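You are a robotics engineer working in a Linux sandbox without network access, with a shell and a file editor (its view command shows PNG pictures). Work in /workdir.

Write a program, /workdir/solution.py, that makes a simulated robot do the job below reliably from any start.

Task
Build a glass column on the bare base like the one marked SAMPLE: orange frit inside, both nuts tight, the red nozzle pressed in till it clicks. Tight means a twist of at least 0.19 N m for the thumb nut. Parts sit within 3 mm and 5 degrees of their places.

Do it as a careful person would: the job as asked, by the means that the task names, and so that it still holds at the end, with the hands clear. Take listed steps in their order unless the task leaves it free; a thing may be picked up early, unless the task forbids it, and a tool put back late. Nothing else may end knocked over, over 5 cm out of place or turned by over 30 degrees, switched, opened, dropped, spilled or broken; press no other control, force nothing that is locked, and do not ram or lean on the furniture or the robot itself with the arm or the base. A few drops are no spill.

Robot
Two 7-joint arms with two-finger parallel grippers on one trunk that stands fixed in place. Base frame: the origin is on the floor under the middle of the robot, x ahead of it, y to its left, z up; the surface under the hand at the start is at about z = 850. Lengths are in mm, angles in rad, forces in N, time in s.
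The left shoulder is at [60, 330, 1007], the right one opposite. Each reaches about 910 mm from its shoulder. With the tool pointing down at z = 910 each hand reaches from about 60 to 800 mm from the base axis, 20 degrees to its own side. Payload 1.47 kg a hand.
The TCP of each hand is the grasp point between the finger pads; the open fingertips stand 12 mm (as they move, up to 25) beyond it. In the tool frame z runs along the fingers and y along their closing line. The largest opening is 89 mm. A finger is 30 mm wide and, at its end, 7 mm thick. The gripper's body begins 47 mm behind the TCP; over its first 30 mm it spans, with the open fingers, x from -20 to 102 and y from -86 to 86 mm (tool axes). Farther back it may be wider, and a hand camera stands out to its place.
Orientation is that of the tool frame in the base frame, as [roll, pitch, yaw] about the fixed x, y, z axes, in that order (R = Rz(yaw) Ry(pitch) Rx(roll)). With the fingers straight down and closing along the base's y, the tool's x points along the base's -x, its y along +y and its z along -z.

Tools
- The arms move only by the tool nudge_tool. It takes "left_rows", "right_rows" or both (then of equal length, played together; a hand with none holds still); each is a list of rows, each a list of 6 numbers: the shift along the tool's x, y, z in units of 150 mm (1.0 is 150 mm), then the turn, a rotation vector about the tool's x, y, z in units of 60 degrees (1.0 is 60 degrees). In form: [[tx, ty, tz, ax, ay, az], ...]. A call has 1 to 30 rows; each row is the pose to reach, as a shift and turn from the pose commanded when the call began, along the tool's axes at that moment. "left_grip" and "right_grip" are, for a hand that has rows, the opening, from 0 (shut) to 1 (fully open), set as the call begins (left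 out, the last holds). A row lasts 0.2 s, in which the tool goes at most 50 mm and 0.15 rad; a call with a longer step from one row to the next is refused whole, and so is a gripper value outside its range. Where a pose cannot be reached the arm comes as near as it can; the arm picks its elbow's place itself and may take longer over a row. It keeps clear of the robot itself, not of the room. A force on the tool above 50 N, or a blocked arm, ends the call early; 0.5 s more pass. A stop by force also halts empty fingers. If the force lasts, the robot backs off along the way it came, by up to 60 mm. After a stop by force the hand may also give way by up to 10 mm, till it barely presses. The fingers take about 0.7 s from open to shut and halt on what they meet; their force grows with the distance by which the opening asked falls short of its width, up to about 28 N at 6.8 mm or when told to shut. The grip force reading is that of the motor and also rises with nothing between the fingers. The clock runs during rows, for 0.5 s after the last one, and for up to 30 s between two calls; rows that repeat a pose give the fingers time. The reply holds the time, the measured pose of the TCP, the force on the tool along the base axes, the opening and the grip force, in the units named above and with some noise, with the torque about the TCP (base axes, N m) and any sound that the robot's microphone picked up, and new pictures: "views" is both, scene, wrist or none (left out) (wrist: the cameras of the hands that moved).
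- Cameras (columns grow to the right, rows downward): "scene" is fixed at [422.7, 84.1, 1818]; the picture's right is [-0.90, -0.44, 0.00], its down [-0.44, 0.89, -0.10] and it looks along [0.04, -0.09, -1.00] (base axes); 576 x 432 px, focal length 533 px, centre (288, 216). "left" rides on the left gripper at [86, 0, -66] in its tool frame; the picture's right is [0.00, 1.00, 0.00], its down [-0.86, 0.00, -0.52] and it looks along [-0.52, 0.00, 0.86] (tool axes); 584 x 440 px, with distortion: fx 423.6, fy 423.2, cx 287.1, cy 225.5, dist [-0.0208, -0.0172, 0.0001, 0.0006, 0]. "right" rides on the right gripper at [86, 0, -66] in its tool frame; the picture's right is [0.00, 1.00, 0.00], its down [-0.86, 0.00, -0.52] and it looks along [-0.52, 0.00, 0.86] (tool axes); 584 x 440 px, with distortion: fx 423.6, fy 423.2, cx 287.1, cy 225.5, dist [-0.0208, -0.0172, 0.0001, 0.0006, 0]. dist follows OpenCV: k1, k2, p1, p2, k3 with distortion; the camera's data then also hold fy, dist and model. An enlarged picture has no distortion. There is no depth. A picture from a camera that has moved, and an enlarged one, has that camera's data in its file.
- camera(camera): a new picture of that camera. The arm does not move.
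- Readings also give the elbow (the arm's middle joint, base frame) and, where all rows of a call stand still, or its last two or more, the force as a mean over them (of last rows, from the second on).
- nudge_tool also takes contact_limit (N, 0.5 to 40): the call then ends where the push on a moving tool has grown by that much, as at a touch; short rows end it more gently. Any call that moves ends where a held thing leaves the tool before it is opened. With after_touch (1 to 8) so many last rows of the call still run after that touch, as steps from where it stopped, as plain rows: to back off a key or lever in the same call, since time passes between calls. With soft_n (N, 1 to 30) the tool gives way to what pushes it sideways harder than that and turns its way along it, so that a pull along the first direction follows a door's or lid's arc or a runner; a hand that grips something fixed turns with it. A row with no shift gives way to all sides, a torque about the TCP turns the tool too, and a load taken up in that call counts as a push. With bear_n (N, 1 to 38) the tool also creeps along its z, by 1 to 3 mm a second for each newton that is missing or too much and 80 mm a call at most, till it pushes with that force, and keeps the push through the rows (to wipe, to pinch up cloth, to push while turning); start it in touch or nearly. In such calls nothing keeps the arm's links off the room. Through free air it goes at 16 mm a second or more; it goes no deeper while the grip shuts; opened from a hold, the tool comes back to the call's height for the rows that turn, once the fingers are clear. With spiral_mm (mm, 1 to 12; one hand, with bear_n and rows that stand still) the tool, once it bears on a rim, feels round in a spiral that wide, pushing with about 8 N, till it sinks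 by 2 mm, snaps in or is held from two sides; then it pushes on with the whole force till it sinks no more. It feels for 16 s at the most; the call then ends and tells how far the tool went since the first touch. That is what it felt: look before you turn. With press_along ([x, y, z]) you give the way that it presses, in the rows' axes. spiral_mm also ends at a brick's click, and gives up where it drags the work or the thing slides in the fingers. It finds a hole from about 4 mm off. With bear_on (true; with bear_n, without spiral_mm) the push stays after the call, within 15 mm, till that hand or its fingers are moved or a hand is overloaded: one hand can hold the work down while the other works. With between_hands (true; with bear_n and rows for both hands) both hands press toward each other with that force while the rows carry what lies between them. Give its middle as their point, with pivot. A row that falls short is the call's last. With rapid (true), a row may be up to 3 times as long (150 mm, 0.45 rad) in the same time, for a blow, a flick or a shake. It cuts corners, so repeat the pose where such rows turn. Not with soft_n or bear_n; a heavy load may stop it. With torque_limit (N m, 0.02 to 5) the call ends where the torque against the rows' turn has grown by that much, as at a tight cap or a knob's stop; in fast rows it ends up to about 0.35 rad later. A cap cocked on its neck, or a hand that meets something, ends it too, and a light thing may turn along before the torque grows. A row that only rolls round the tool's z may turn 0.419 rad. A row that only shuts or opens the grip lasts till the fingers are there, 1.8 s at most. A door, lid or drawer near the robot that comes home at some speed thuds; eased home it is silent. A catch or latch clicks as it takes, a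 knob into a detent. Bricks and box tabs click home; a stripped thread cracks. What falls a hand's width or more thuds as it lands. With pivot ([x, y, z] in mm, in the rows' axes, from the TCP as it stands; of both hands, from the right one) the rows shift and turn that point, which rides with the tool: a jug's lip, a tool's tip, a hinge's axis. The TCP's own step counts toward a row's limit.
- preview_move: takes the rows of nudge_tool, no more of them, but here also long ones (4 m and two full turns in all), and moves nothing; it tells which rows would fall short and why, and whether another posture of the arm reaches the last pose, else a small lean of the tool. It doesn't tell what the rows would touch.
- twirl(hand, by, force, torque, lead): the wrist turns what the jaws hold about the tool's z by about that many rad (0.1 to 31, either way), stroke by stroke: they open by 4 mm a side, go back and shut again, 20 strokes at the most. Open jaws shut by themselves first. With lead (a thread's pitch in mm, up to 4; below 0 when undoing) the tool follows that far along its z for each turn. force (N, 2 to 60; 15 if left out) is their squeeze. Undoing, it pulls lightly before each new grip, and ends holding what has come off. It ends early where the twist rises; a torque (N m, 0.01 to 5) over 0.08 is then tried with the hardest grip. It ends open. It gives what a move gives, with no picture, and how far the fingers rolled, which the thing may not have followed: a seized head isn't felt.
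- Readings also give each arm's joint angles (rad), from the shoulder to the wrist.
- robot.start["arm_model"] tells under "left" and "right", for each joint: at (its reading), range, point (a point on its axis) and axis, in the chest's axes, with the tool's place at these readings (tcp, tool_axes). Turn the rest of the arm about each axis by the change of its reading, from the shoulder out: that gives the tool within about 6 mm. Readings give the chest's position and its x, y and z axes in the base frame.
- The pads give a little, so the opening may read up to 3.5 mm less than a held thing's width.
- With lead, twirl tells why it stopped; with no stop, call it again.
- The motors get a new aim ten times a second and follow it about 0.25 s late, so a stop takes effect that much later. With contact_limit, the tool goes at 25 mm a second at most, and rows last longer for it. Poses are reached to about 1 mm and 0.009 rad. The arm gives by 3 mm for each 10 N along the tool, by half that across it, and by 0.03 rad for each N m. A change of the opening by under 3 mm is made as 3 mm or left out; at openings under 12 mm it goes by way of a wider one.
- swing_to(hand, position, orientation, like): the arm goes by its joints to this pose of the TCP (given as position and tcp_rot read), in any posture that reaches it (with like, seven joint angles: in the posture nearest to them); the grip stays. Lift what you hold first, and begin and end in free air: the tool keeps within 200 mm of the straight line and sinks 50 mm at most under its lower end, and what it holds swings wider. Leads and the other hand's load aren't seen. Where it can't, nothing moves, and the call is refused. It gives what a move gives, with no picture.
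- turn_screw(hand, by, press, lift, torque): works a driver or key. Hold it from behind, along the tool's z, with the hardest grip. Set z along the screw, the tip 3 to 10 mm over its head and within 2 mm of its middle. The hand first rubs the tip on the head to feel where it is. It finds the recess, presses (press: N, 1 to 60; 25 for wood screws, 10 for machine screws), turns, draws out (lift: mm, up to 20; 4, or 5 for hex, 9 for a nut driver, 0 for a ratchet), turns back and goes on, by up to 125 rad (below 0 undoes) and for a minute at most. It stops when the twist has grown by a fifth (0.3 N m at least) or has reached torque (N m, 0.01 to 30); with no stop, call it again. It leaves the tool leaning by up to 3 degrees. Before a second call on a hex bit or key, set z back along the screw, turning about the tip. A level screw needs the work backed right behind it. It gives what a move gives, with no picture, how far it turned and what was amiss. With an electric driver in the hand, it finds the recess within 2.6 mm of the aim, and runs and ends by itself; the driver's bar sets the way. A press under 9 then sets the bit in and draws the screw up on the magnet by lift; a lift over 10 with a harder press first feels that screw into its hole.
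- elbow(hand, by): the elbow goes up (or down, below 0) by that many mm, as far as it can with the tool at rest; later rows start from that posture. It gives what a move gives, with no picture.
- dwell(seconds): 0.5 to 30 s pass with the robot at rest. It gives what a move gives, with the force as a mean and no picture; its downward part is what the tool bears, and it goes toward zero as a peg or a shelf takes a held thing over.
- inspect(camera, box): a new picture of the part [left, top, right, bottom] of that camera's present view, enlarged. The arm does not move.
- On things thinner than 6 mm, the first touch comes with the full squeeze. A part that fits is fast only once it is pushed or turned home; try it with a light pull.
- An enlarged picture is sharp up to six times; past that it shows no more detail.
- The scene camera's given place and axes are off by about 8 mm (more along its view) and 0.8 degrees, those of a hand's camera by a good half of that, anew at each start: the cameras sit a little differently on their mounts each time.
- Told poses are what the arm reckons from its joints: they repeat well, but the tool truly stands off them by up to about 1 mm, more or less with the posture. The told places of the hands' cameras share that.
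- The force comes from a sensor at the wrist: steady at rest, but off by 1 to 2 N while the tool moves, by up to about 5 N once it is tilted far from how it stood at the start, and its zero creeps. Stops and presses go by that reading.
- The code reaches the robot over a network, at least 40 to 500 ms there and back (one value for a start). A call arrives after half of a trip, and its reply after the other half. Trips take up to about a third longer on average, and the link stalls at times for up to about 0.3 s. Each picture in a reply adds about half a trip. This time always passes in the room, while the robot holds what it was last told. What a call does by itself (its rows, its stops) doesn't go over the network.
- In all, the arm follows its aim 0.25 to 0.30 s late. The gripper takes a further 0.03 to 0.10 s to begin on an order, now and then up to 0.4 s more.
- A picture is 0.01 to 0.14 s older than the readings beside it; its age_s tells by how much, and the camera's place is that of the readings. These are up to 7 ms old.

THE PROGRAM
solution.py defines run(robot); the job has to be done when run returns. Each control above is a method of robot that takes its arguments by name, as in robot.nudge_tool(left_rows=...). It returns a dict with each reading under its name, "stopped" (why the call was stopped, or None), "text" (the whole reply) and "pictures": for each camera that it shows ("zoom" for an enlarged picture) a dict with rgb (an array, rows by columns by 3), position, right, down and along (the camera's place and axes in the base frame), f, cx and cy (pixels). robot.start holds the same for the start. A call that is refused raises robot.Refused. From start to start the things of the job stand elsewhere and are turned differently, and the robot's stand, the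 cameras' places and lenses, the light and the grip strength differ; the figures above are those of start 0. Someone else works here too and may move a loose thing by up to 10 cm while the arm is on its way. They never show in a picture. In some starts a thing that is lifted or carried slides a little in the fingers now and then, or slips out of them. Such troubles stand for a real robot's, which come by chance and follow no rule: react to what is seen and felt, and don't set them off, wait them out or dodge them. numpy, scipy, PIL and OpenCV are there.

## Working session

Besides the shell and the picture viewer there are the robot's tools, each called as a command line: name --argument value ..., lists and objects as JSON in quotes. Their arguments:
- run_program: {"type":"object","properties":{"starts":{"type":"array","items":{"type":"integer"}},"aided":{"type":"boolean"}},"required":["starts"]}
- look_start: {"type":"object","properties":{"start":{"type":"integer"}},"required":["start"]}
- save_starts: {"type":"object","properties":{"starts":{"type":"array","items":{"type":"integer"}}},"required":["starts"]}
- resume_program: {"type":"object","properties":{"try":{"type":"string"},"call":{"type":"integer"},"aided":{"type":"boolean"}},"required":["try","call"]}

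Start 0 reads:
clock: 0.0
left_position: [359.8, 154.5, 1191.0]
left_tcp_rot: [-3.142, 0.0, -3.141]
left_ft_force: [0.0, 0.0, 0.0]
left_wrist_torque: [0.0, 0.0, 0.0]
left_grip_width: 88.8
left_grasp_force: 0.0
left_joint angles: [1.18, -0.408, -0.454, 1.738, -0.178, 1.772, -2.419]
left_elbow: [53.0, 406.0, 1295.0]
right_position: [375.5, -111.2, 1150.5]
right_tcp_rot: [3.14, 0.0, 3.141]
right_ft_force: [0.0, 0.0, 0.0]
right_wrist_torque: [0.0, 0.0, 0.0]
right_grip_width: 88.8
right_grasp_force: 0.0
right_joint angles: [0.916, -0.291, -0.248, 1.803, -0.07, 1.621, -2.466]
right_elbow: [49.1, -366.0, 1302.1]
chest position: [-0.2, -0.1, 1007.0]
chest axes: [[1.0, 0.0, 0.0], [0.0, 1.0, 0.0], [0.0, 0.0, 1.0]]
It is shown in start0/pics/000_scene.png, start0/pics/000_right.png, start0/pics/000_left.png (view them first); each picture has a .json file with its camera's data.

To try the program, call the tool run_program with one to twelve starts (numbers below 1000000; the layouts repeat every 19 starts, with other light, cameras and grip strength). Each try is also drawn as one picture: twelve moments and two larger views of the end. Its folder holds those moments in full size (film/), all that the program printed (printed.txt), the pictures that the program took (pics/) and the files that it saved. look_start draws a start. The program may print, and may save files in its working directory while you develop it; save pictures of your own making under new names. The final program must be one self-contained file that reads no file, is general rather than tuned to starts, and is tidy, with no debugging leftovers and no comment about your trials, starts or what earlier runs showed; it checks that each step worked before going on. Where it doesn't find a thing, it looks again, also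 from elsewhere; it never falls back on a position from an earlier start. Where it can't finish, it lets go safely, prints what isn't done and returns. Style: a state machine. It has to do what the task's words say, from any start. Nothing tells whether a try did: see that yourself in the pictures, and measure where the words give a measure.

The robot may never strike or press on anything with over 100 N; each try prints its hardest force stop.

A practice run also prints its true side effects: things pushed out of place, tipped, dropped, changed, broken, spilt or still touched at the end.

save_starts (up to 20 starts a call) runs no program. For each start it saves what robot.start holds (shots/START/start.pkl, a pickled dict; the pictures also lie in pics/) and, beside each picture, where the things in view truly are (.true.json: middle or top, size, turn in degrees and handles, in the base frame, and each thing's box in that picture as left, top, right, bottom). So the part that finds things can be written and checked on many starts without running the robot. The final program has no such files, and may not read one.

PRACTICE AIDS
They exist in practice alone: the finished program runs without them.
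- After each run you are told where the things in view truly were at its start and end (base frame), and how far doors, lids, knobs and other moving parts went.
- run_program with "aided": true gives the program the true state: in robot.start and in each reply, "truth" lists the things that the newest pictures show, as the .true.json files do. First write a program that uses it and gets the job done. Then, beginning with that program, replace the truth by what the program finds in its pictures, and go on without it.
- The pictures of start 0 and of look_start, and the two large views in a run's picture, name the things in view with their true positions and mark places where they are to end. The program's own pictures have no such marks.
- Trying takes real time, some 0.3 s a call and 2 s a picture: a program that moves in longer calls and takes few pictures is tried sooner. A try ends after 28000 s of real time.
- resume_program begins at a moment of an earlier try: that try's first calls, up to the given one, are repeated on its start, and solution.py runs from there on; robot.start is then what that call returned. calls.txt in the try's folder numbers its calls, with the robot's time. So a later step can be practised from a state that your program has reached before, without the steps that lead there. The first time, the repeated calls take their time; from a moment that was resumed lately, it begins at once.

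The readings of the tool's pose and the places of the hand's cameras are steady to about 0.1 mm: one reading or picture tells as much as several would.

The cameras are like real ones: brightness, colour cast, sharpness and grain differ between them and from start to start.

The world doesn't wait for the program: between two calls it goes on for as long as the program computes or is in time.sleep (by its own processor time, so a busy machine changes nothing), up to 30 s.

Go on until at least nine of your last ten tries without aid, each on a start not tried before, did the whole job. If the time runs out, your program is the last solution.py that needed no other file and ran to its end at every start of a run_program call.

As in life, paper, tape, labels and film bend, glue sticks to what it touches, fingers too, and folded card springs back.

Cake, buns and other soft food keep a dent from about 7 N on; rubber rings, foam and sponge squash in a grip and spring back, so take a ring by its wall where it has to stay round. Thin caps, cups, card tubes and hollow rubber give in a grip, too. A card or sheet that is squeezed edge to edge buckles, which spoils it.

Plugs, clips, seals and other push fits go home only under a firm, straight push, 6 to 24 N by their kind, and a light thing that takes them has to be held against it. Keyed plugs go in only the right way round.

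```bash
cd /workdir; ls -laR . | head -50; cat start0/pics/*.json; nproc; free -g; python3 -c "import cv2, scipy, numpy; print(cv2.__version__, scipy.__version__, numpy.__version__)"
```

```text
.:
total 16
drwxr-xr-x  4 agent agent 4096 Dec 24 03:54 .
drwxr-xr-x 22 root  root  4096 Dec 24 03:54 ..
drwxr-xr-x  2 agent agent 4096 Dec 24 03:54 pics
drwxr-xr-x  3 agent agent 4096 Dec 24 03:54 start0

./pics:
total 8
drwxr-xr-x 2 agent agent 4096 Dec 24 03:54 .
drwxr-xr-x 4 agent agent 4096 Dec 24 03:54 ..

./start0:
total 12
drwxr-xr-x 3 agent agent 4096 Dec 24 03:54 .
drwxr-xr-x 4 agent agent 4096 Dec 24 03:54 ..
drwxr-xr-x 2 agent agent 4096 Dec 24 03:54 pics

./start0/pics:
total 1036
drwxr-xr-x 2 agent agent   4096 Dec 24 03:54 .
drwxr-xr-x 3 agent agent   4096 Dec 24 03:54 ..
-rw-r--r-- 1 agent agent    273 Jan  1  1970 000_left.json
-rw-r--r-- 1 agent agent 281563 Jan  1  1970 000_left.png
-rw-r--r-- 1 agent agent    273 Jan  1  1970 000_right.json
-rw-r--r-- 1 agent agent 382112 Jan  1  1970 000_right.png
-rw-r--r-- 1 agent agent    196 Jan  1  1970 000_scene.json
-rw-r--r-- 1 agent agent 372733 Jan  1  1970 000_scene.png
{"position": [272.1, 154.4, 1257.6], "right": [0.0017, 1.0, 0.0005], "down": [0.8559, -0.0018, 0.5171], "along": [0.5171, -0.0005, -0.8559], "f": 423.6, "cx": 287.1, "cy": 225.5, "fy": 423.2, "dist": [-0.0208, -0.0172, 0.0001, 0.0006, 0], "model": "radial", "age_s": 0.045}{"position": [289.1, -112.3, 1216.7], "right": [0.0021, 1.0, 0.0015], "down": [0.8558, -0.0025, 0.5173], "along": [0.5173, 0.0002, -0.8558], "f": 423.6, "cx": 287.1, "cy": 225.5, "fy": 423.2, "dist": [-0.0208, -0.0172, 0.0001, 0.0006, 0], "model": "radial", "age_s": 0.032}{"position": [422.7, 84.1, 1818.0], "right": [-0.8981, -0.4397, 0.0], "down": [-0.4376, 0.8938, -0.0983], "along":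 [0.0432, -0.0883, -0.9952], "f": 533.1, "cx": 288.0, "cy": 216.0, "age_s": 0.053}2
               total        used        free      shared  buff/cache   available
Mem:               3           0           3           0           0           3
Swap:              0           0           0
4.12.0 1.16.1 2.3.5
```

View /workdir/start0/pics/000_scene.png

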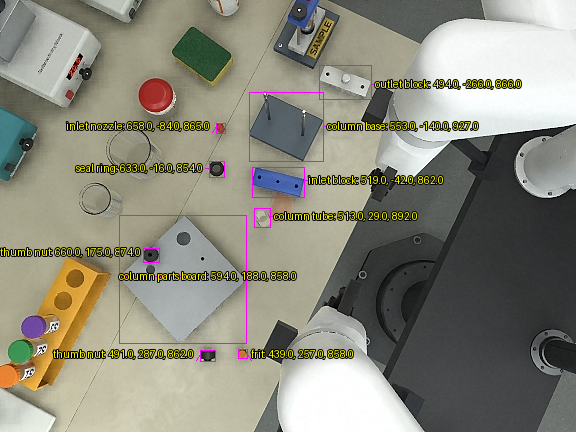

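View /workdir/start0/pics/000_right.png

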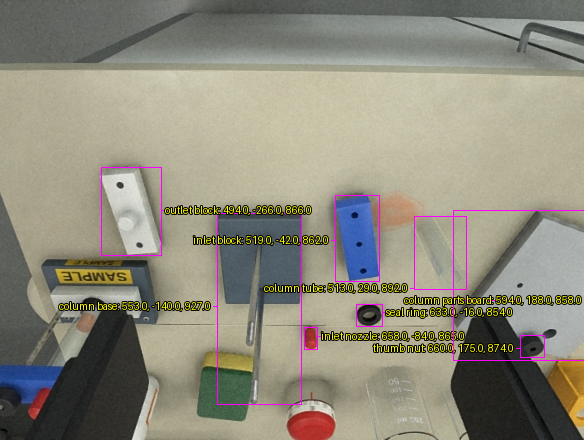

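View /workdir/start0/pics/000_left.png

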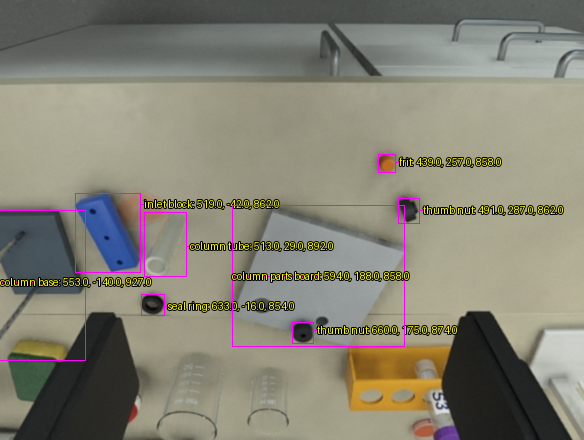

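save_starts --starts '[0,1,2,3,4,5,6,7,8,9,10,11,12,13,14,15,16,17,18,19]'

```text
shots/0: start.pkl, pics/000_scene.true.json, pics/000_right.true.json, pics/000_left.true.json
shots/1: start.pkl, pics/000_scene.true.json, pics/000_right.true.json, pics/000_left.true.json
shots/2: start.pkl, pics/000_scene.true.json, pics/000_right.true.json, pics/000_left.true.json
shots/3: start.pkl, pics/000_scene.true.json, pics/000_right.true.json, pics/000_left.true.json
shots/4: start.pkl, pics/000_scene.true.json, pics/000_right.true.json, pics/000_left.true.json
shots/5: start.pkl, pics/000_scene.true.json, pics/000_right.true.json, pics/000_left.true.json
shots/6: start.pkl, pics/000_scene.true.json, pics/000_right.true.json, pics/000_left.true.json
shots/7: start.pkl, pics/000_scene.true.json, pics/000_right.true.json, pics/000_left.true.json
shots/8: start.pkl, pics/000_scene.true.json, pics/000_right.true.json, pics/000_left.true.json
shots/9: start.pkl, pics/000_scene.true.json, pics/000_right.true.json, pics/000_left.true.json
shots/10: start.pkl, pics/000_scene.true.json, pics/000_right.true.json, pics/000_left.true.json
shots/11: start.pkl, pics/000_scene.true.json, pics/000_right.true.json, pics/000_left.true.json
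shots/12: start.pkl, pics/000_scene.true.json, pics/000_right.true.json, pics/000_left.true.json
shots/13: start.pkl, pics/000_scene.true.json, pics/000_right.true.json, pics/000_left.true.json
shots/14: start.pkl, pics/000_scene.true.json, pics/000_right.true.json, pics/000_left.true.json
shots/15: start.pkl, pics/000_scene.true.json, pics/000_right.true.json, pics/000_left.true.json
shots/16: start.pkl, pics/000_scene.true.json, pics/000_right.true.json, pics/000_left.true.json
shots/17: start.pkl, pics/000_scene.true.json, pics/000_right.true.json, pics/000_left.true.json
shots/18: start.pkl, pics/000_scene.true.json, pics/000_right.true.json, pics/000_left.true.json
shots/19: start.pkl, pics/000_scene.true.json, pics/000_right.true.json, pics/000_left.true.json
```

look_start --start 1

```text
clock: 0.0
left_position: [388.0, 51.4, 1072.3]
left_tcp_rot: [-3.142, 0.0, 3.141]
left_ft_force: [0.0, 0.0, 0.0]
left_wrist_torque: [0.0, 0.0, 0.0]
left_grip_width: 88.9
left_grasp_force: 0.0
left_joint angles: [0.661, -0.166, 0.04, 1.918, 0.007, 1.389, -2.443]
left_elbow: [62.1, 326.1, 1305.1]
right_position: [420.1, -275.7, 1097.0]
right_tcp_rot: [3.138, -0.002, -3.141]
right_ft_force: [0.0, 0.0, 0.0]
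right_wrist_torque: [0.0, 0.0, 0.0]
right_grip_width: 88.9
right_grasp_force: 0.1
right_joint angles: [1.534, -0.813, -0.876, 1.997, -0.597, 1.71, -2.391]
right_elbow: [92.9, -521.0, 1233.0]
chest position: [-0.1, -0.0, 1006.9]
chest axes: [[1.0, -0.0002, 0.0], [0.0002, 1.0, 0.0], [0.0, 0.0, 1.0]]
pictures: runs/002_start1/pics/000_scene.png, runs/002_start1/pics/000_right.png, runs/002_start1/pics/000_left.png
```

```bash
cd /workdir; ls shots/0 shots/0/pics; cat shots/0/pics/000_scene.true.json; echo; python3 -c "
import pickle
d=pickle.load(open('shots/0/start.pkl','rb'))
for k,v in d.items():
    if k!='pictures': print(k,v)
for k,v in d['pictures'].items():
    print(k,{a:(b.shape if a=='rgb' else b) for a,b in v.items()})
"
```

```text
shots/0:
pics
start.pkl

shots/0/pics:
000_left.json
000_left.png
000_left.true.json
000_right.json
000_right.png
000_right.true.json
000_scene.json
000_scene.png
000_scene.true.json
{"time_s": 0.0, "things": [{"name": "column base", "centre": [553.0, -140.0, 927.0], "size": [112.0, 84.0, 155.0], "yaw": -179.0, "tilt": 0, "foot_top_z": [850.0, 1005.0], "box": [249, 92, 323, 161]}, {"name": "outlet block", "centre": [494.0, -266.0, 866.0], "size": [90.0, 32.0, 32.0], "yaw": 6.0, "tilt": 0, "foot_top_z": [850.0, 882.0], "box": [319, 65, 371, 99]}, {"name": "seal ring", "centre": [633.0, -16.0, 854.0], "size": [28.0, 28.0, 8.0], "yaw": -37.0, "tilt": 0, "foot_top_z": [850.0, 858.0], "box": [209, 161, 224, 177]}, {"name": "column tube", "centre": [513.0, 29.0, 892.0], "size": [24.0, 24.0, 85.0], "yaw": -72.0, "tilt": 0, "foot_top_z": [850.0, 935.0], "box": [254, 208, 270, 227]}, {"name": "frit", "centre": [439.0, 257.0, 858.0], "size": [14.0, 14.0, 16.0], "yaw": -7.0, "tilt": 0, "foot_top_z": [850.0, 866.0], "box": [238, 349, 247, 358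]}, {"name": "inlet block", "centre": [519.0, -42.0, 862.0], "size": [90.0, 32.0, 24.0], "yaw": 13.0, "tilt": 0, "foot_top_z": [850.0, 874.0], "box": [252, 167, 304, 197]}, {"name": "thumb nut", "centre": [491.0, 287.0, 862.0], "size": [25.0, 25.0, 16.0], "yaw": 25.0, "tilt": 90, "foot_top_z": [845.0, 878.0], "box": [200, 350, 215, 361]}, {"name": "thumb nut", "centre": [660.0, 175.0, 874.0], "size": [25.0, 25.0, 16.0], "yaw": 158.0, "tilt": 0, "foot_top_z": [866.0, 882.0], "box": [143, 248, 159, 262]}, {"name": "inlet nozzle", "centre": [658.0, -84.0, 865.0], "size": [14.0, 14.0, 31.0], "yaw": 164.0, "tilt": 0, "foot_top_z": [850.0, 881.0], "box": [216, 123, 225, 133]}, {"name": "column parts board", "centre": [594.0, 188.0, 858.0], "size": [160.0, 160.0, 16.0], "yaw": -109.0, "tilt": 0, "foot_top_z": [850.0, 866.0], "box": [119, 215, 246, 343]}]}
stopped None
text clock: 0.0
left_position: [359.8, 154.5, 1191.0]
left_tcp_rot: [-3.142, 0.0, -3.141]
left_ft_force: [0.0, 0.0, 0.0]
left_wrist_torque: [0.0, 0.0, 0.0]
left_grip_width: 88.8
left_grasp_force: 0.0
left_joint angles: [1.18, -0.408, -0.454, 1.738, -0.178, 1.772, -2.419]
left_elbow: [53.0, 406.0, 1295.0]
right_position: [375.5, -111.2, 1150.5]
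right_tcp_rot: [3.14, 0.0, 3.141]
right_ft_force: [0.0, 0.0, 0.0]
right_wrist_torque: [0.0, 0.0, 0.0]
right_grip_width: 88.8
right_grasp_force: 0.0
right_joint angles: [0.916, -0.291, -0.248, 1.803, -0.07, 1.621, -2.466]
right_elbow: [49.1, -366.0, 1302.1]
chest position: [-0.2, -0.1, 1007.0]
chest axes: [[1.0, 0.0, 0.0], [0.0, 1.0, 0.0], [0.0, 0.0, 1.0]]
clock 0.0
left_position [359.8, 154.5, 1191.0]
left_tcp_rot [-3.142, 0.0, -3.141]
left_ft_force [0.0, 0.0, 0.0]
left_wrist_torque [0.0, 0.0, 0.0]
left_grip_width 88.8
left_grasp_force 0.0
left_joint angles [1.18, -0.408, -0.454, 1.738, -0.178, 1.772, -2.419]
left_elbow [53.0, 406.0, 1295.0]
right_position [375.5, -111.2, 1150.5]
right_tcp_rot [3.14, 0.0, 3.141]
right_ft_force [0.0, 0.0, 0.0]
right_wrist_torque [0.0, 0.0, 0.0]
right_grip_width 88.8
right_grasp_force 0.0
right_joint angles [0.916, -0.291, -0.248, 1.803, -0.07, 1.621, -2.466]
right_elbow [49.1, -366.0, 1302.1]
chest position [-0.2, -0.1, 1007.0]
chest axes [[1.0, 0.0, 0.0], [0.0, 1.0, 0.0], [0.0, 0.0, 1.0]]
arm_model {'left': {'at': [1.17897, -0.40893, -0.45344, 1.7387, -0.17872, 1.77099, -2.4192], 'range': [[-3.05433, 3.05433], [-2.02458, 2.05949], [-3.05433, 3.05433], [-0.05236, 3.15905], [-3.05433, 3.05433], [-1.65806, 3.10669], [-3.05433, 3.05433]], 'point': [[60.0, 330.0, 0.0], [60.0, 330.0, 0.0], [15.5, 437.7, 268.8], [53.3, 406.4, 287.6], [302.8, 204.8, 430.5], [302.8, 204.8, 430.5], [359.8, 154.6, 333.6]], 'axis': [[0.0, 0.0, -1.0], [0.9242, 0.3818, 0.0], [0.1518, -0.3675, -0.9175], [0.6774, 0.7147, -0.1742], [-0.735, 0.6481, -0.1991], [0.6614, 0.75, 0.0], [-0.0002, 0.0002, 1.0]], 'slides': [False, False, False, False, False, False, False], 'tcp': [359.8, 154.5, 183.8], 'tool_axes': [[-1.0, 0.0003, -0.0002], [0.0003, 1.0, -0.0002], [0.0002, -0.0002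, -1.0]]}, 'right': {'at': [0.9156, -0.29095, -0.24696, 1.80205, -0.06981, 1.62106, -2.46632], 'range': [[-3.05433, 3.05433], [-2.02458, 2.05949], [-3.05433, 3.05433], [-0.05236, 3.15905], [-3.05433, 3.05433], [-1.65806, 3.10669], [-3.05433, 3.05433]], 'point': [[60.0, -330.0, 0.0], [60.0, -330.0, 0.0], [8.8, -396.6, 280.7], [48.7, -365.8, 295.3], [316.1, -158.8, 390.0], [316.1, -158.8, 390.0], [375.4, -111.2, 293.1]], 'axis': [[0.0, 0.0, 1.0], [-0.7929, 0.6093, 0.0], [-0.1748, -0.2274, 0.958], [-0.6261, 0.7766, 0.0701], [0.7797, 0.624, 0.0511], [-0.6249, 0.7807, 0.0005], [0.0004, 0.0009, -1.0]], 'slides': [False, False, False, False, False, False, False], 'tcp': [375.5, -111.1, 143.3], 'tool_axes': [[-1.0, 0.0003, -0.0004], [0.0003, 1.0, 0.0009], [0.0004, 0.0009, -1.0]]}}
scene {'position': array([ 422.7,   84.1, 1818. ]), 'right': array([-0.8981, -0.4397,  0.    ]), 'down': array([-0.4376,  0.8938, -0.0983]), 'along': array([ 0.0432, -0.0883, -0.9952]), 'f': 533.1, 'cx': 288.0, 'cy': 216.0, 'age_s': 0.053, 'rgb': (432, 576, 3)}
right {'position': array([ 289.1, -112.3, 1216.7]), 'right': array([0.0021, 1.    , 0.0015]), 'down': array([ 0.8558, -0.0025,  0.5173]), 'along': array([ 5.173e-01,  2.000e-04, -8.558e-01]), 'f': 423.6, 'cx': 287.1, 'cy': 225.5, 'fy': 423.2, 'dist': array([-0.0208, -0.0172,  0.0001,  0.0006,  0.    ]), 'model': 'radial', 'age_s': 0.032, 'rgb': (440, 584, 3)}
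left {'position': array([ 272.1,  154.4, 1257.6]), 'right': array([1.7e-03, 1.0e+00, 5.0e-04]), 'down': array([ 0.8559, -0.0018,  0.5171]), 'along': array([ 5.171e-01, -5.000e-04, -8.559e-01]), 'f': 423.6, 'cx': 287.1, 'cy': 225.5, 'fy': 423.2, 'dist': array([-0.0208, -0.0172,  0.0001,  0.0006,  0.    ]), 'model': 'radial', 'age_s': 0.045, 'rgb': (440, 584, 3)}
```

View /workdir/runs/002_start1/pics/000_scene.png

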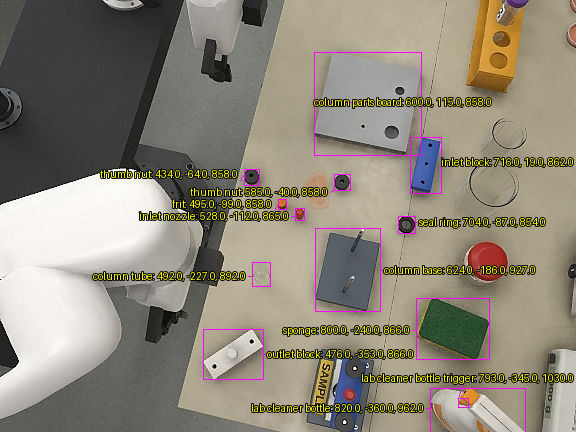

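```bash
cd /workdir; cat > tab.py <<'E'
import json,pickle,sys
for s in range(20):
    th={}
    for c in ['scene','left','right']:
        for t in json.load(open(f'shots/{s}/pics/000_{c}.true.json'))['things']:
            th[(t['name'],tuple(t.get('centre',t.get('top',[0]))))]=t
    d=pickle.load(open(f'shots/{s}/start.pkl','rb'))
    print('==',s,d['left_position'],d['right_position'],d['pictures']['scene']['position'],d['pictures']['scene']['along'],d['pictures']['scene']['f'])
    for k in sorted(th):
        t=th[k]
        if any(w in k[0] for w in ['column','block','ring','frit','nut','nozzle','ample']):
            print('  ',t['name'],[int(x) for x in t['centre']],[int(x) for x in t['size']],int(t['yaw']),t['tilt'],{a:b for a,b in t.items() if a not in ('name','centre','size','yaw','tilt','box','foot_top_z')} or '')
E
python3 tab.py
```

```text
== 0 [359.8, 154.5, 1191.0] [375.5, -111.2, 1150.5] [ 422.7   84.1 1818. ] [ 0.0432 -0.0883 -0.9952] 533.1
   column base [553, -140, 927] [112, 84, 155] -179 0 
   column parts board [594, 188, 858] [160, 160, 16] -109 0 
   column tube [513, 29, 892] [24, 24, 85] -72 0 
   frit [439, 257, 858] [14, 14, 16] -7 0 
   inlet block [519, -42, 862] [90, 32, 24] 13 0 
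   inlet nozzle [658, -84, 865] [14, 14, 31] 164 0 
   outlet block [494, -266, 866] [90, 32, 32] 6 0 
   seal ring [633, -16, 854] [28, 28, 8] -37 0 
   thumb nut [491, 287, 862] [25, 25, 16] 25 90 
   thumb nut [660, 175, 874] [25, 25, 16] 158 0 
== 1 [388.0, 51.4, 1072.3] [420.1, -275.7, 1097.0] [ 565.8 -350.1 1795.4] [-0.0562  0.2477 -0.9672] 574.6
   column base [624, -186, 927] [112, 84, 155] -90 0 
   column parts board [600, 115, 858] [160, 160, 16] -90 0 
   column tube [492, -227, 892] [24, 24, 85] -32 0 
   frit [495, -99, 858] [14, 14, 16] -178 0 
   inlet block [716, 19, 862] [90, 32, 24] -92 0 
   inlet nozzle [528, -112, 865] [14, 14, 31] 175 0 
   outlet block [476, -353, 866] [90, 32, 32] -134 0 
   seal ring [704, -87, 854] [28, 28, 8] -81 0 
   thumb nut [434, -64, 858] [25, 25, 16] -133 0 
   thumb nut [585, -40, 858] [25, 25, 16] -14 0 
== 2 [528.9, 77.0, 1130.2] [408.1, -272.4, 1115.5] [ 816.9  -43.7 1803.4] [-0.226  -0.138  -0.9643] 510.0
   column base [561, -381, 927] [112, 84, 155] 137 0 
   column parts board [667, 73, 858] [160, 160, 16] -107 0 
   column tube [762, -169, 892] [24, 24, 85] 120 0 
   frit [660, -184, 858] [14, 14, 16] -39 0 
   inlet block [585, -189, 862] [90, 32, 24] -23 0 
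   inlet nozzle [530, 57, 865] [14, 14, 31] 57 0 
   outlet block [695, -286, 866] [90, 32, 32] -151 0 
   sample tube [850, 250, 910] [29, 28, 113] 175 0 
   sample tube [850, 292, 910] [29, 28, 113] 175 0 
   seal ring [594, 47, 870] [28, 28, 8] -164 0 
   thumb nut [559, -75, 858] [25, 25, 16] -35 0 
   thumb nut [804, 88, 862] [25, 25, 16] 79 90 
== 3 [377.3, 103.7, 1135.0] [322.7, -222.4, 1153.3] [ 620.9  -56.5 1796.9] [-0.2827  0.092  -0.9548] 593.5
   column base [495, -111, 927] [112, 84, 155] -144 0 
   column parts board [487, 84, 858] [160, 160, 16] -83 0 
   column tube [377, 217, 892] [24, 24, 85] 143 0 
   frit [387, -73, 858] [14, 14, 16] -52 0 
   inlet block [314, -43, 862] [90, 32, 24] 29 0 
   inlet nozzle [503, -220, 865] [14, 14, 31] 53 0 
   outlet block [391, -271, 866] [90, 32, 32] -103 0 
   sample tube [650, 300, 910] [29, 28, 113] 175 0 
   seal ring [544, -10, 854] [28, 28, 8] 58 0 
   thumb nut [346, 73, 858] [25, 25, 16] 45 0 
   thumb nut [552, 218, 858] [25, 25, 16] -156 0 
== 4 [406.8, 221.1, 1144.1] [365.1, -141.9, 1153.5] [ 341.1  -71.4 1828.1] [ 0.0712  0.0691 -0.9951] 593.5
   column base [411, 57, 927] [112, 84, 155] -92 0 
   column parts board [550, 165, 858] [160, 160, 16] -90 0 
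   column tube [527, -180, 892] [24, 24, 85] -38 0 
   frit [568, 61, 858] [14, 14, 16] -54 0 
   inlet block [470, 270, 862] [90, 32, 24] -164 0 
   inlet nozzle [434, 210, 865] [14, 14, 31] -139 0 
   outlet block [626, -132, 866] [90, 32, 32] -30 0 
   sample tube [750, 350, 910] [29, 28, 113] 175 0 
   seal ring [415, -48, 854] [28, 28, 8] -75 0 
   thumb nut [603, -44, 858] [25, 25, 16] 36 0 
   thumb nut [635, 26, 858] [25, 25, 16] 28 0 
== 5 [529.1, 73.8, 1115.9] [354.7, -297.5, 1151.8] [ 558.3 -203.6 1802.2] [-0.159   0.1243 -0.9794] 515.7
   column base [588, -197, 927] [112, 84, 155] -170 0 
   column parts board [550, 65, 858] [160, 160, 16] -90 0 
   column tube [408, 146, 892] [24, 24, 85] -4 0 
   frit [466, -22, 858] [14, 14, 16] -8 0 
   inlet block [670, 64, 862] [90, 32, 24] 57 0 
   inlet nozzle [415, -170, 865] [14, 14, 31] -68 0 
   outlet block [467, -386, 866] [90, 32, 32] 165 0 
   sample tube [750, 250, 910] [29, 28, 113] 175 0 
   seal ring [638, -43, 854] [28, 28, 8] -95 0 
   thumb nut [428, -259, 858] [25, 25, 16] -168 0 
   thumb nut [555, 113, 874] [25, 25, 16] -172 0 
== 6 [353.4, 168.3, 1184.1] [360.4, -152.2, 1196.8] [ 487.6  120.2 1836.5] [-0.0079 -0.1354 -0.9908] 593.5
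   column base [496, -94, 927] [112, 84, 155] 17 0 
   column parts board [600, 115, 858] [160, 160, 16] -90 0 
   column tube [609, -167, 892] [24, 24, 85] -161 0 
   frit [486, 109, 858] [14, 14, 16] -12 0 
   inlet block [635, -22, 862] [90, 32, 24] 87 0 
   inlet nozzle [481, 162, 865] [14, 14, 31] 84 0 
   outlet block [682, -248, 866] [90, 32, 32] 108 0 
   seal ring [719, -54, 854] [28, 28, 8] 111 0 
   thumb nut [694, 1, 858] [25, 25, 16] -132 0 
   thumb nut [708, 217, 858] [25, 25, 16] 103 0 
== 7 [350.6, 175.0, 1150.6] [337.0, -197.9, 1129.4] [ 727.3  -36.6 1836.9] [-0.3053 -0.0213 -0.952 ] 527.4
   column base [625, -105, 927] [112, 84, 155] -82 0 
   column parts board [600, 115, 858] [160, 160, 16] -90 0 
   column tube [477, -94, 892] [24, 24, 85] -49 0 
   frit [715, -112, 858] [14, 14, 16] -162 0 
   inlet block [481, -182, 862] [90, 32, 24] -115 0 
   inlet nozzle [495, 9, 865] [14, 14, 31] -30 0 
   outlet block [447, -355, 866] [90, 32, 32] 76 0 
   seal ring [431, 7, 854] [28, 28, 8] 15 0 
   thumb nut [543, -270, 858] [25, 25, 16] 89 0 
   thumb nut [702, 186, 858] [25, 25, 16] -129 0 
== 8 [377.9, 102.2, 1136.5] [338.5, -196.6, 1134.7] [ 410.3 -193.  1782.7] [-0.0656  0.1759 -0.9822] 472.8
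   column base [422, -222, 927] [112, 84, 155] 97 0 
   column parts board [463, 38, 858] [160, 160, 16] -75 0 
   column tube [547, -92, 892] [24, 24, 85] 145 0 
   frit [536, 106, 858] [14, 14, 16] 38 0 
   inlet block [503, 81, 870] [90, 32, 24] -75 0 
   inlet nozzle [400, -135, 865] [14, 14, 31] -28 0 
   outlet block [508, -265, 866] [90, 32, 32] -88 0 
   sample tube [650, 200, 910] [29, 28, 113] 175 0 
   sample tube [650, 242, 910] [29, 28, 113] 175 0 
   seal ring [395, 129, 854] [28, 28, 8] -13 180 
   thumb nut [314, -73, 858] [25, 25, 16] -81 0 
   thumb nut [558, -221, 858] [25, 25, 16] 65 0 
== 9 [383.8, 80.1, 1104.3] [329.4, -211.9, 1151.4] [ 662.8  -77.4 1838.9] [-0.332   0.0933 -0.9386] 582.2
   column base [457, -212, 927] [112, 84, 155] -76 0 
   column parts board [500, 115, 858] [160, 160, 16] -90 0 
   column tube [567, -139, 892] [24, 24, 85] -138 0 
   frit [595, 16, 858] [14, 14, 16] 52 0 
   inlet block [381, 140, 862] [90, 32, 24] 98 0 
   inlet nozzle [536, 2, 865] [14, 14, 31] 172 0 
   outlet block [404, -343, 866] [90, 32, 32] -124 0 
   sample tube [700, 300, 910] [29, 28, 113] 175 0 
   seal ring [605, 219, 854] [28, 28, 8] -99 0 
   thumb nut [323, -194, 858] [25, 25, 16] -139 0 
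   thumb nut [461, -47, 858] [25, 25, 16] 85 0 
== 10 [369.4, 129.8, 1103.5] [373.8, -116.0, 1145.7] [ 392.6  117.7 2192.3] [-0.0314 -0.1292 -0.9911] 593.5
   column base [506, -75, 927] [112, 84, 155] 42 0 
   column parts board [500, 115, 858] [160, 160, 16] -90 0 
   column tube [393, -28, 892] [24, 24, 85] -95 0 
   frit [405, 54, 858] [14, 14, 16] 103 0 
   inlet block [517, 218, 863] [90, 32, 24] -175 39 
   inlet nozzle [608, 86, 865] [14, 14, 31] 60 0 
   outlet block [448, -387, 866] [90, 32, 32] 51 0 
   sample tube [700, 300, 910] [29, 28, 113] 175 0 
   seal ring [467, 140, 870] [28, 28, 8] 47 0 
   thumb nut [381, -82, 858] [25, 25, 16] 145 0 
   thumb nut [465, -223, 858] [25, 25, 16] 80 0 
== 11 [357.3, 160.3, 1163.6] [366.0, -139.0, 1195.0] [ 204.4  -88.2 1877.2] [ 0.0776  0.1195 -0.9898] 544.9
   column base [358, -142, 927] [112, 84, 155] 80 0 
   column parts board [450, 165, 858] [160, 160, 16] -90 0 
   column tube [514, -86, 892] [24, 24, 85] -101 0 
   frit [320, 257, 858] [14, 14, 16] 36 0 
   inlet block [548, 174, 866] [90, 32, 24] -5 15 
   inlet nozzle [350, -8, 865] [14, 14, 31] 47 0 
   outlet block [378, -326, 866] [90, 32, 32] -128 0 
   sample tube [650, 350, 910] [29, 28, 113] 175 0 
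   seal ring [309, -36, 854] [28, 28, 8] 100 0 
   thumb nut [395, -16, 858] [25, 25, 16] -148 0 
   thumb nut [527, 38, 858] [25, 25, 16] -121 0 
== 12 [383.5, 80.3, 1178.8] [350.2, -174.9, 1128.5] [ 557.7  -38.3 1805.4] [-0.1852 -0.0704 -0.9802] 497.3
   column base [437, -176, 927] [112, 84, 155] -72 0 
   column parts board [532, 120, 858] [160, 160, 16] -103 0 
   column tube [351, -205, 892] [24, 24, 85] -85 0 
   frit [594, -19, 858] [14, 14, 16] 29 0 
   inlet block [379, 146, 862] [90, 32, 24] -127 0 
   inlet nozzle [641, 79, 857] [14, 14, 31] -103 90 
   outlet block [432, -310, 866] [90, 32, 32] 21 0 
   seal ring [495, -30, 854] [28, 28, 8] 93 0 
   thumb nut [349, -18, 858] [25, 25, 16] -179 0 
   thumb nut [385, 63, 858] [25, 25, 16] -19 0 
== 13 [367.5, 135.6, 1170.9] [355.4, -164.7, 1139.1] [ 711.9 -210.9 1748.7] [-0.2582  0.2313 -0.938 ] 433.8
   column base [604, -224, 927] [112, 84, 155] -60 0 
   column parts board [600, 115, 858] [160, 160, 16] -90 0 
   column tube [586, -8, 892] [24, 24, 85] -30 0 
   frit [620, 211, 857] [14, 14, 16] -16 90 
   inlet block [645, -79, 862] [90, 32, 24] 86 0 
   inlet nozzle [712, -51, 865] [14, 14, 31] 87 0 
   outlet block [499, -72, 866] [90, 32, 32] -53 0 
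   seal ring [475, 79, 854] [28, 28, 8] 35 0 
   thumb nut [438, -181, 858] [25, 25, 16] 136 0 
   thumb nut [502, 132, 858] [25, 25, 16] -5 0 
== 14 [382.8, 82.8, 1177.0] [333.7, -205.3, 1138.4] [ 543.3 -164.6 1812.7] [-0.0111  0.0768 -0.997 ] 562.9
   column base [516, -198, 927] [112, 84, 155] -21 0 
   column parts board [630, 46, 858] [160, 160, 16] -77 0 
   column tube [456, 130, 892] [24, 24, 85] 1 0 
   frit [598, -30, 874] [14, 14, 16] -166 0 
   inlet block [680, -129, 862] [90, 32, 24] 75 0 
   inlet nozzle [664, -217, 865] [14, 14, 31] 71 0 
   outlet block [640, -309, 866] [90, 32, 32] -59 0 
   seal ring [605, 46, 870] [28, 28, 8] 164 0 
   thumb nut [442, 7, 858] [25, 25, 16] 110 0 
   thumb nut [718, 78, 858] [25, 25, 16] 21 0 
== 15 [362.6, 148.5, 1110.4] [364.8, -141.2, 1192.0] [ 700.    55.2 1847.7] [-0.2425 -0.0423 -0.9692] 593.5
   column base [610, -126, 927] [112, 84, 155] -92 0 
   column parts board [544, 172, 858] [160, 160, 16] -91 0 
   column tube [529, -2, 892] [24, 24, 85] 139 0 
   frit [588, 46, 858] [14, 14, 16] 87 0 
   inlet block [494, 320, 862] [90, 32, 24] -100 0 
   inlet nozzle [502, -143, 865] [14, 14, 31] 74 0 
   outlet block [468, -289, 866] [90, 32, 32] 113 0 
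   seal ring [607, 198, 870] [28, 28, 8] -21 0 
   thumb nut [527, -67, 858] [25, 25, 16] -105 0 
   thumb nut [712, -45, 858] [25, 25, 16] -69 0 
== 16 [359.8, 155.1, 1125.0] [369.8, -128.1, 1172.2] [ 500.8   83.9 1796.5] [-0.1227 -0.1537 -0.9805] 507.2
   column base [440, -151, 927] [112, 84, 155] -89 0 
   column parts board [578, 126, 858] [160, 160, 16] -95 0 
   column tube [432, 146, 892] [24, 24, 85] -112 0 
   frit [509, 119, 874] [14, 14, 16] 60 0 
   inlet block [599, -169, 862] [90, 32, 24] 32 0 
   inlet nozzle [489, -33, 865] [14, 14, 31] 8 0 
   outlet block [520, -287, 866] [90, 32, 32] 53 0 
   seal ring [497, 186, 863] [28, 28, 8] -105 62 
   thumb nut [442, 52, 858] [25, 25, 16] -112 0 
   thumb nut [598, -78, 858] [25, 25, 16] 127 0 
== 17 [355.3, 164.7, 1143.5] [373.3, -117.7, 1142.9] [ 345.8   -3.4 1811.2] [ 0.1698  0.0215 -0.9852] 531.1
   column base [567, -111, 927] [112, 84, 155] 109 0 
   column parts board [658, 152, 858] [160, 160, 16] -84 0 
   column tube [532, 204, 892] [24, 24, 85] -122 0 
   frit [466, 199, 858] [14, 14, 16] 142 0 
   inlet block [717, 64, 865] [90, 32, 24] 164 20 
   inlet nozzle [552, 35, 865] [14, 14, 31] -138 0 
   outlet block [552, -250, 866] [90, 32, 32] 173 0 
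   seal ring [698, -34, 854] [28, 28, 8] 17 0 
   thumb nut [618, 205, 874] [25, 25, 16] -35 0 
   thumb nut [637, 16, 858] [25, 25, 16] -95 0 
== 18 [391.7, -0.4, 1178.2] [401.8, -440.7, 1194.2] [ 275.5 -247.5 1858.9] [ 0.0836  0.1043 -0.991 ] 545.0
   column base [393, -440, 927] [112, 84, 155] 169 0 
   column parts board [474, 24, 858] [160, 160, 16] -95 0 
   column tube [348, -177, 892] [24, 24, 85] 5 0 
   frit [600, -77, 858] [14, 14, 16] 177 0 
   inlet block [595, -167, 862] [90, 32, 24] 110 0 
   inlet nozzle [524, -185, 865] [14, 14, 31] -82 0 
   outlet block [496, -285, 866] [90, 32, 32] 162 0 
   seal ring [452, -212, 854] [28, 28, 8] -93 0 
   thumb nut [336, -225, 858] [25, 25, 16] -93 0 
   thumb nut [383, 31, 861] [25, 25, 16] 52 43 
== 19 [417.6, 198.7, 1132.3] [359.5, -155.3, 1093.6] [ 686.5  172.8 1761.4] [-0.2542 -0.163  -0.9533] 589.1
   column base [553, -140, 927] [112, 84, 155] -179 0 
   column parts board [594, 188, 858] [160, 160, 16] -109 0 
   column tube [513, 29, 892] [24, 24, 85] -72 0 
   frit [439, 257, 858] [14, 14, 16] -7 0 
   inlet block [519, -42, 862] [90, 32, 24] 13 0 
   inlet nozzle [658, -84, 865] [14, 14, 31] 164 0 
   outlet block [494, -267, 866] [90, 32, 32] 6 0 
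   sample tube [750, 350, 910] [29, 28, 113] 175 0 
   sample tube [750, 392, 910] [29, 28, 113] 175 0 
   seal ring [633, -16, 854] [28, 28, 8] -37 0 
   thumb nut [491, 287, 862] [25, 25, 16] 25 90 
   thumb nut [660, 175, 874] [25, 25, 16] 158 0 
```

```bash
cd /workdir; mkdir -p v; cat > mont.py <<'E'
import pickle,numpy as np,cv2
from PIL import Image
for g in range(4):
    ims=[]
    for s in range(g*6,g*6+6):
        if s>19: ims.append(np.zeros((432,576,3),np.uint8));continue
        d=pickle.load(open(f'shots/{s}/start.pkl','rb'))
        im=d['pictures']['scene']['rgb'].copy()
        cv2.putText(im,str(s),(5,25),0,1,(255,0,0),2)
        ims.append(im)
    Image.fromarray(np.vstack([np.hstack(ims[:3]),np.hstack(ims[3:])])).save(f'v/m{g}.png')
E
python3 mont.py
```

```text
(no output)
```

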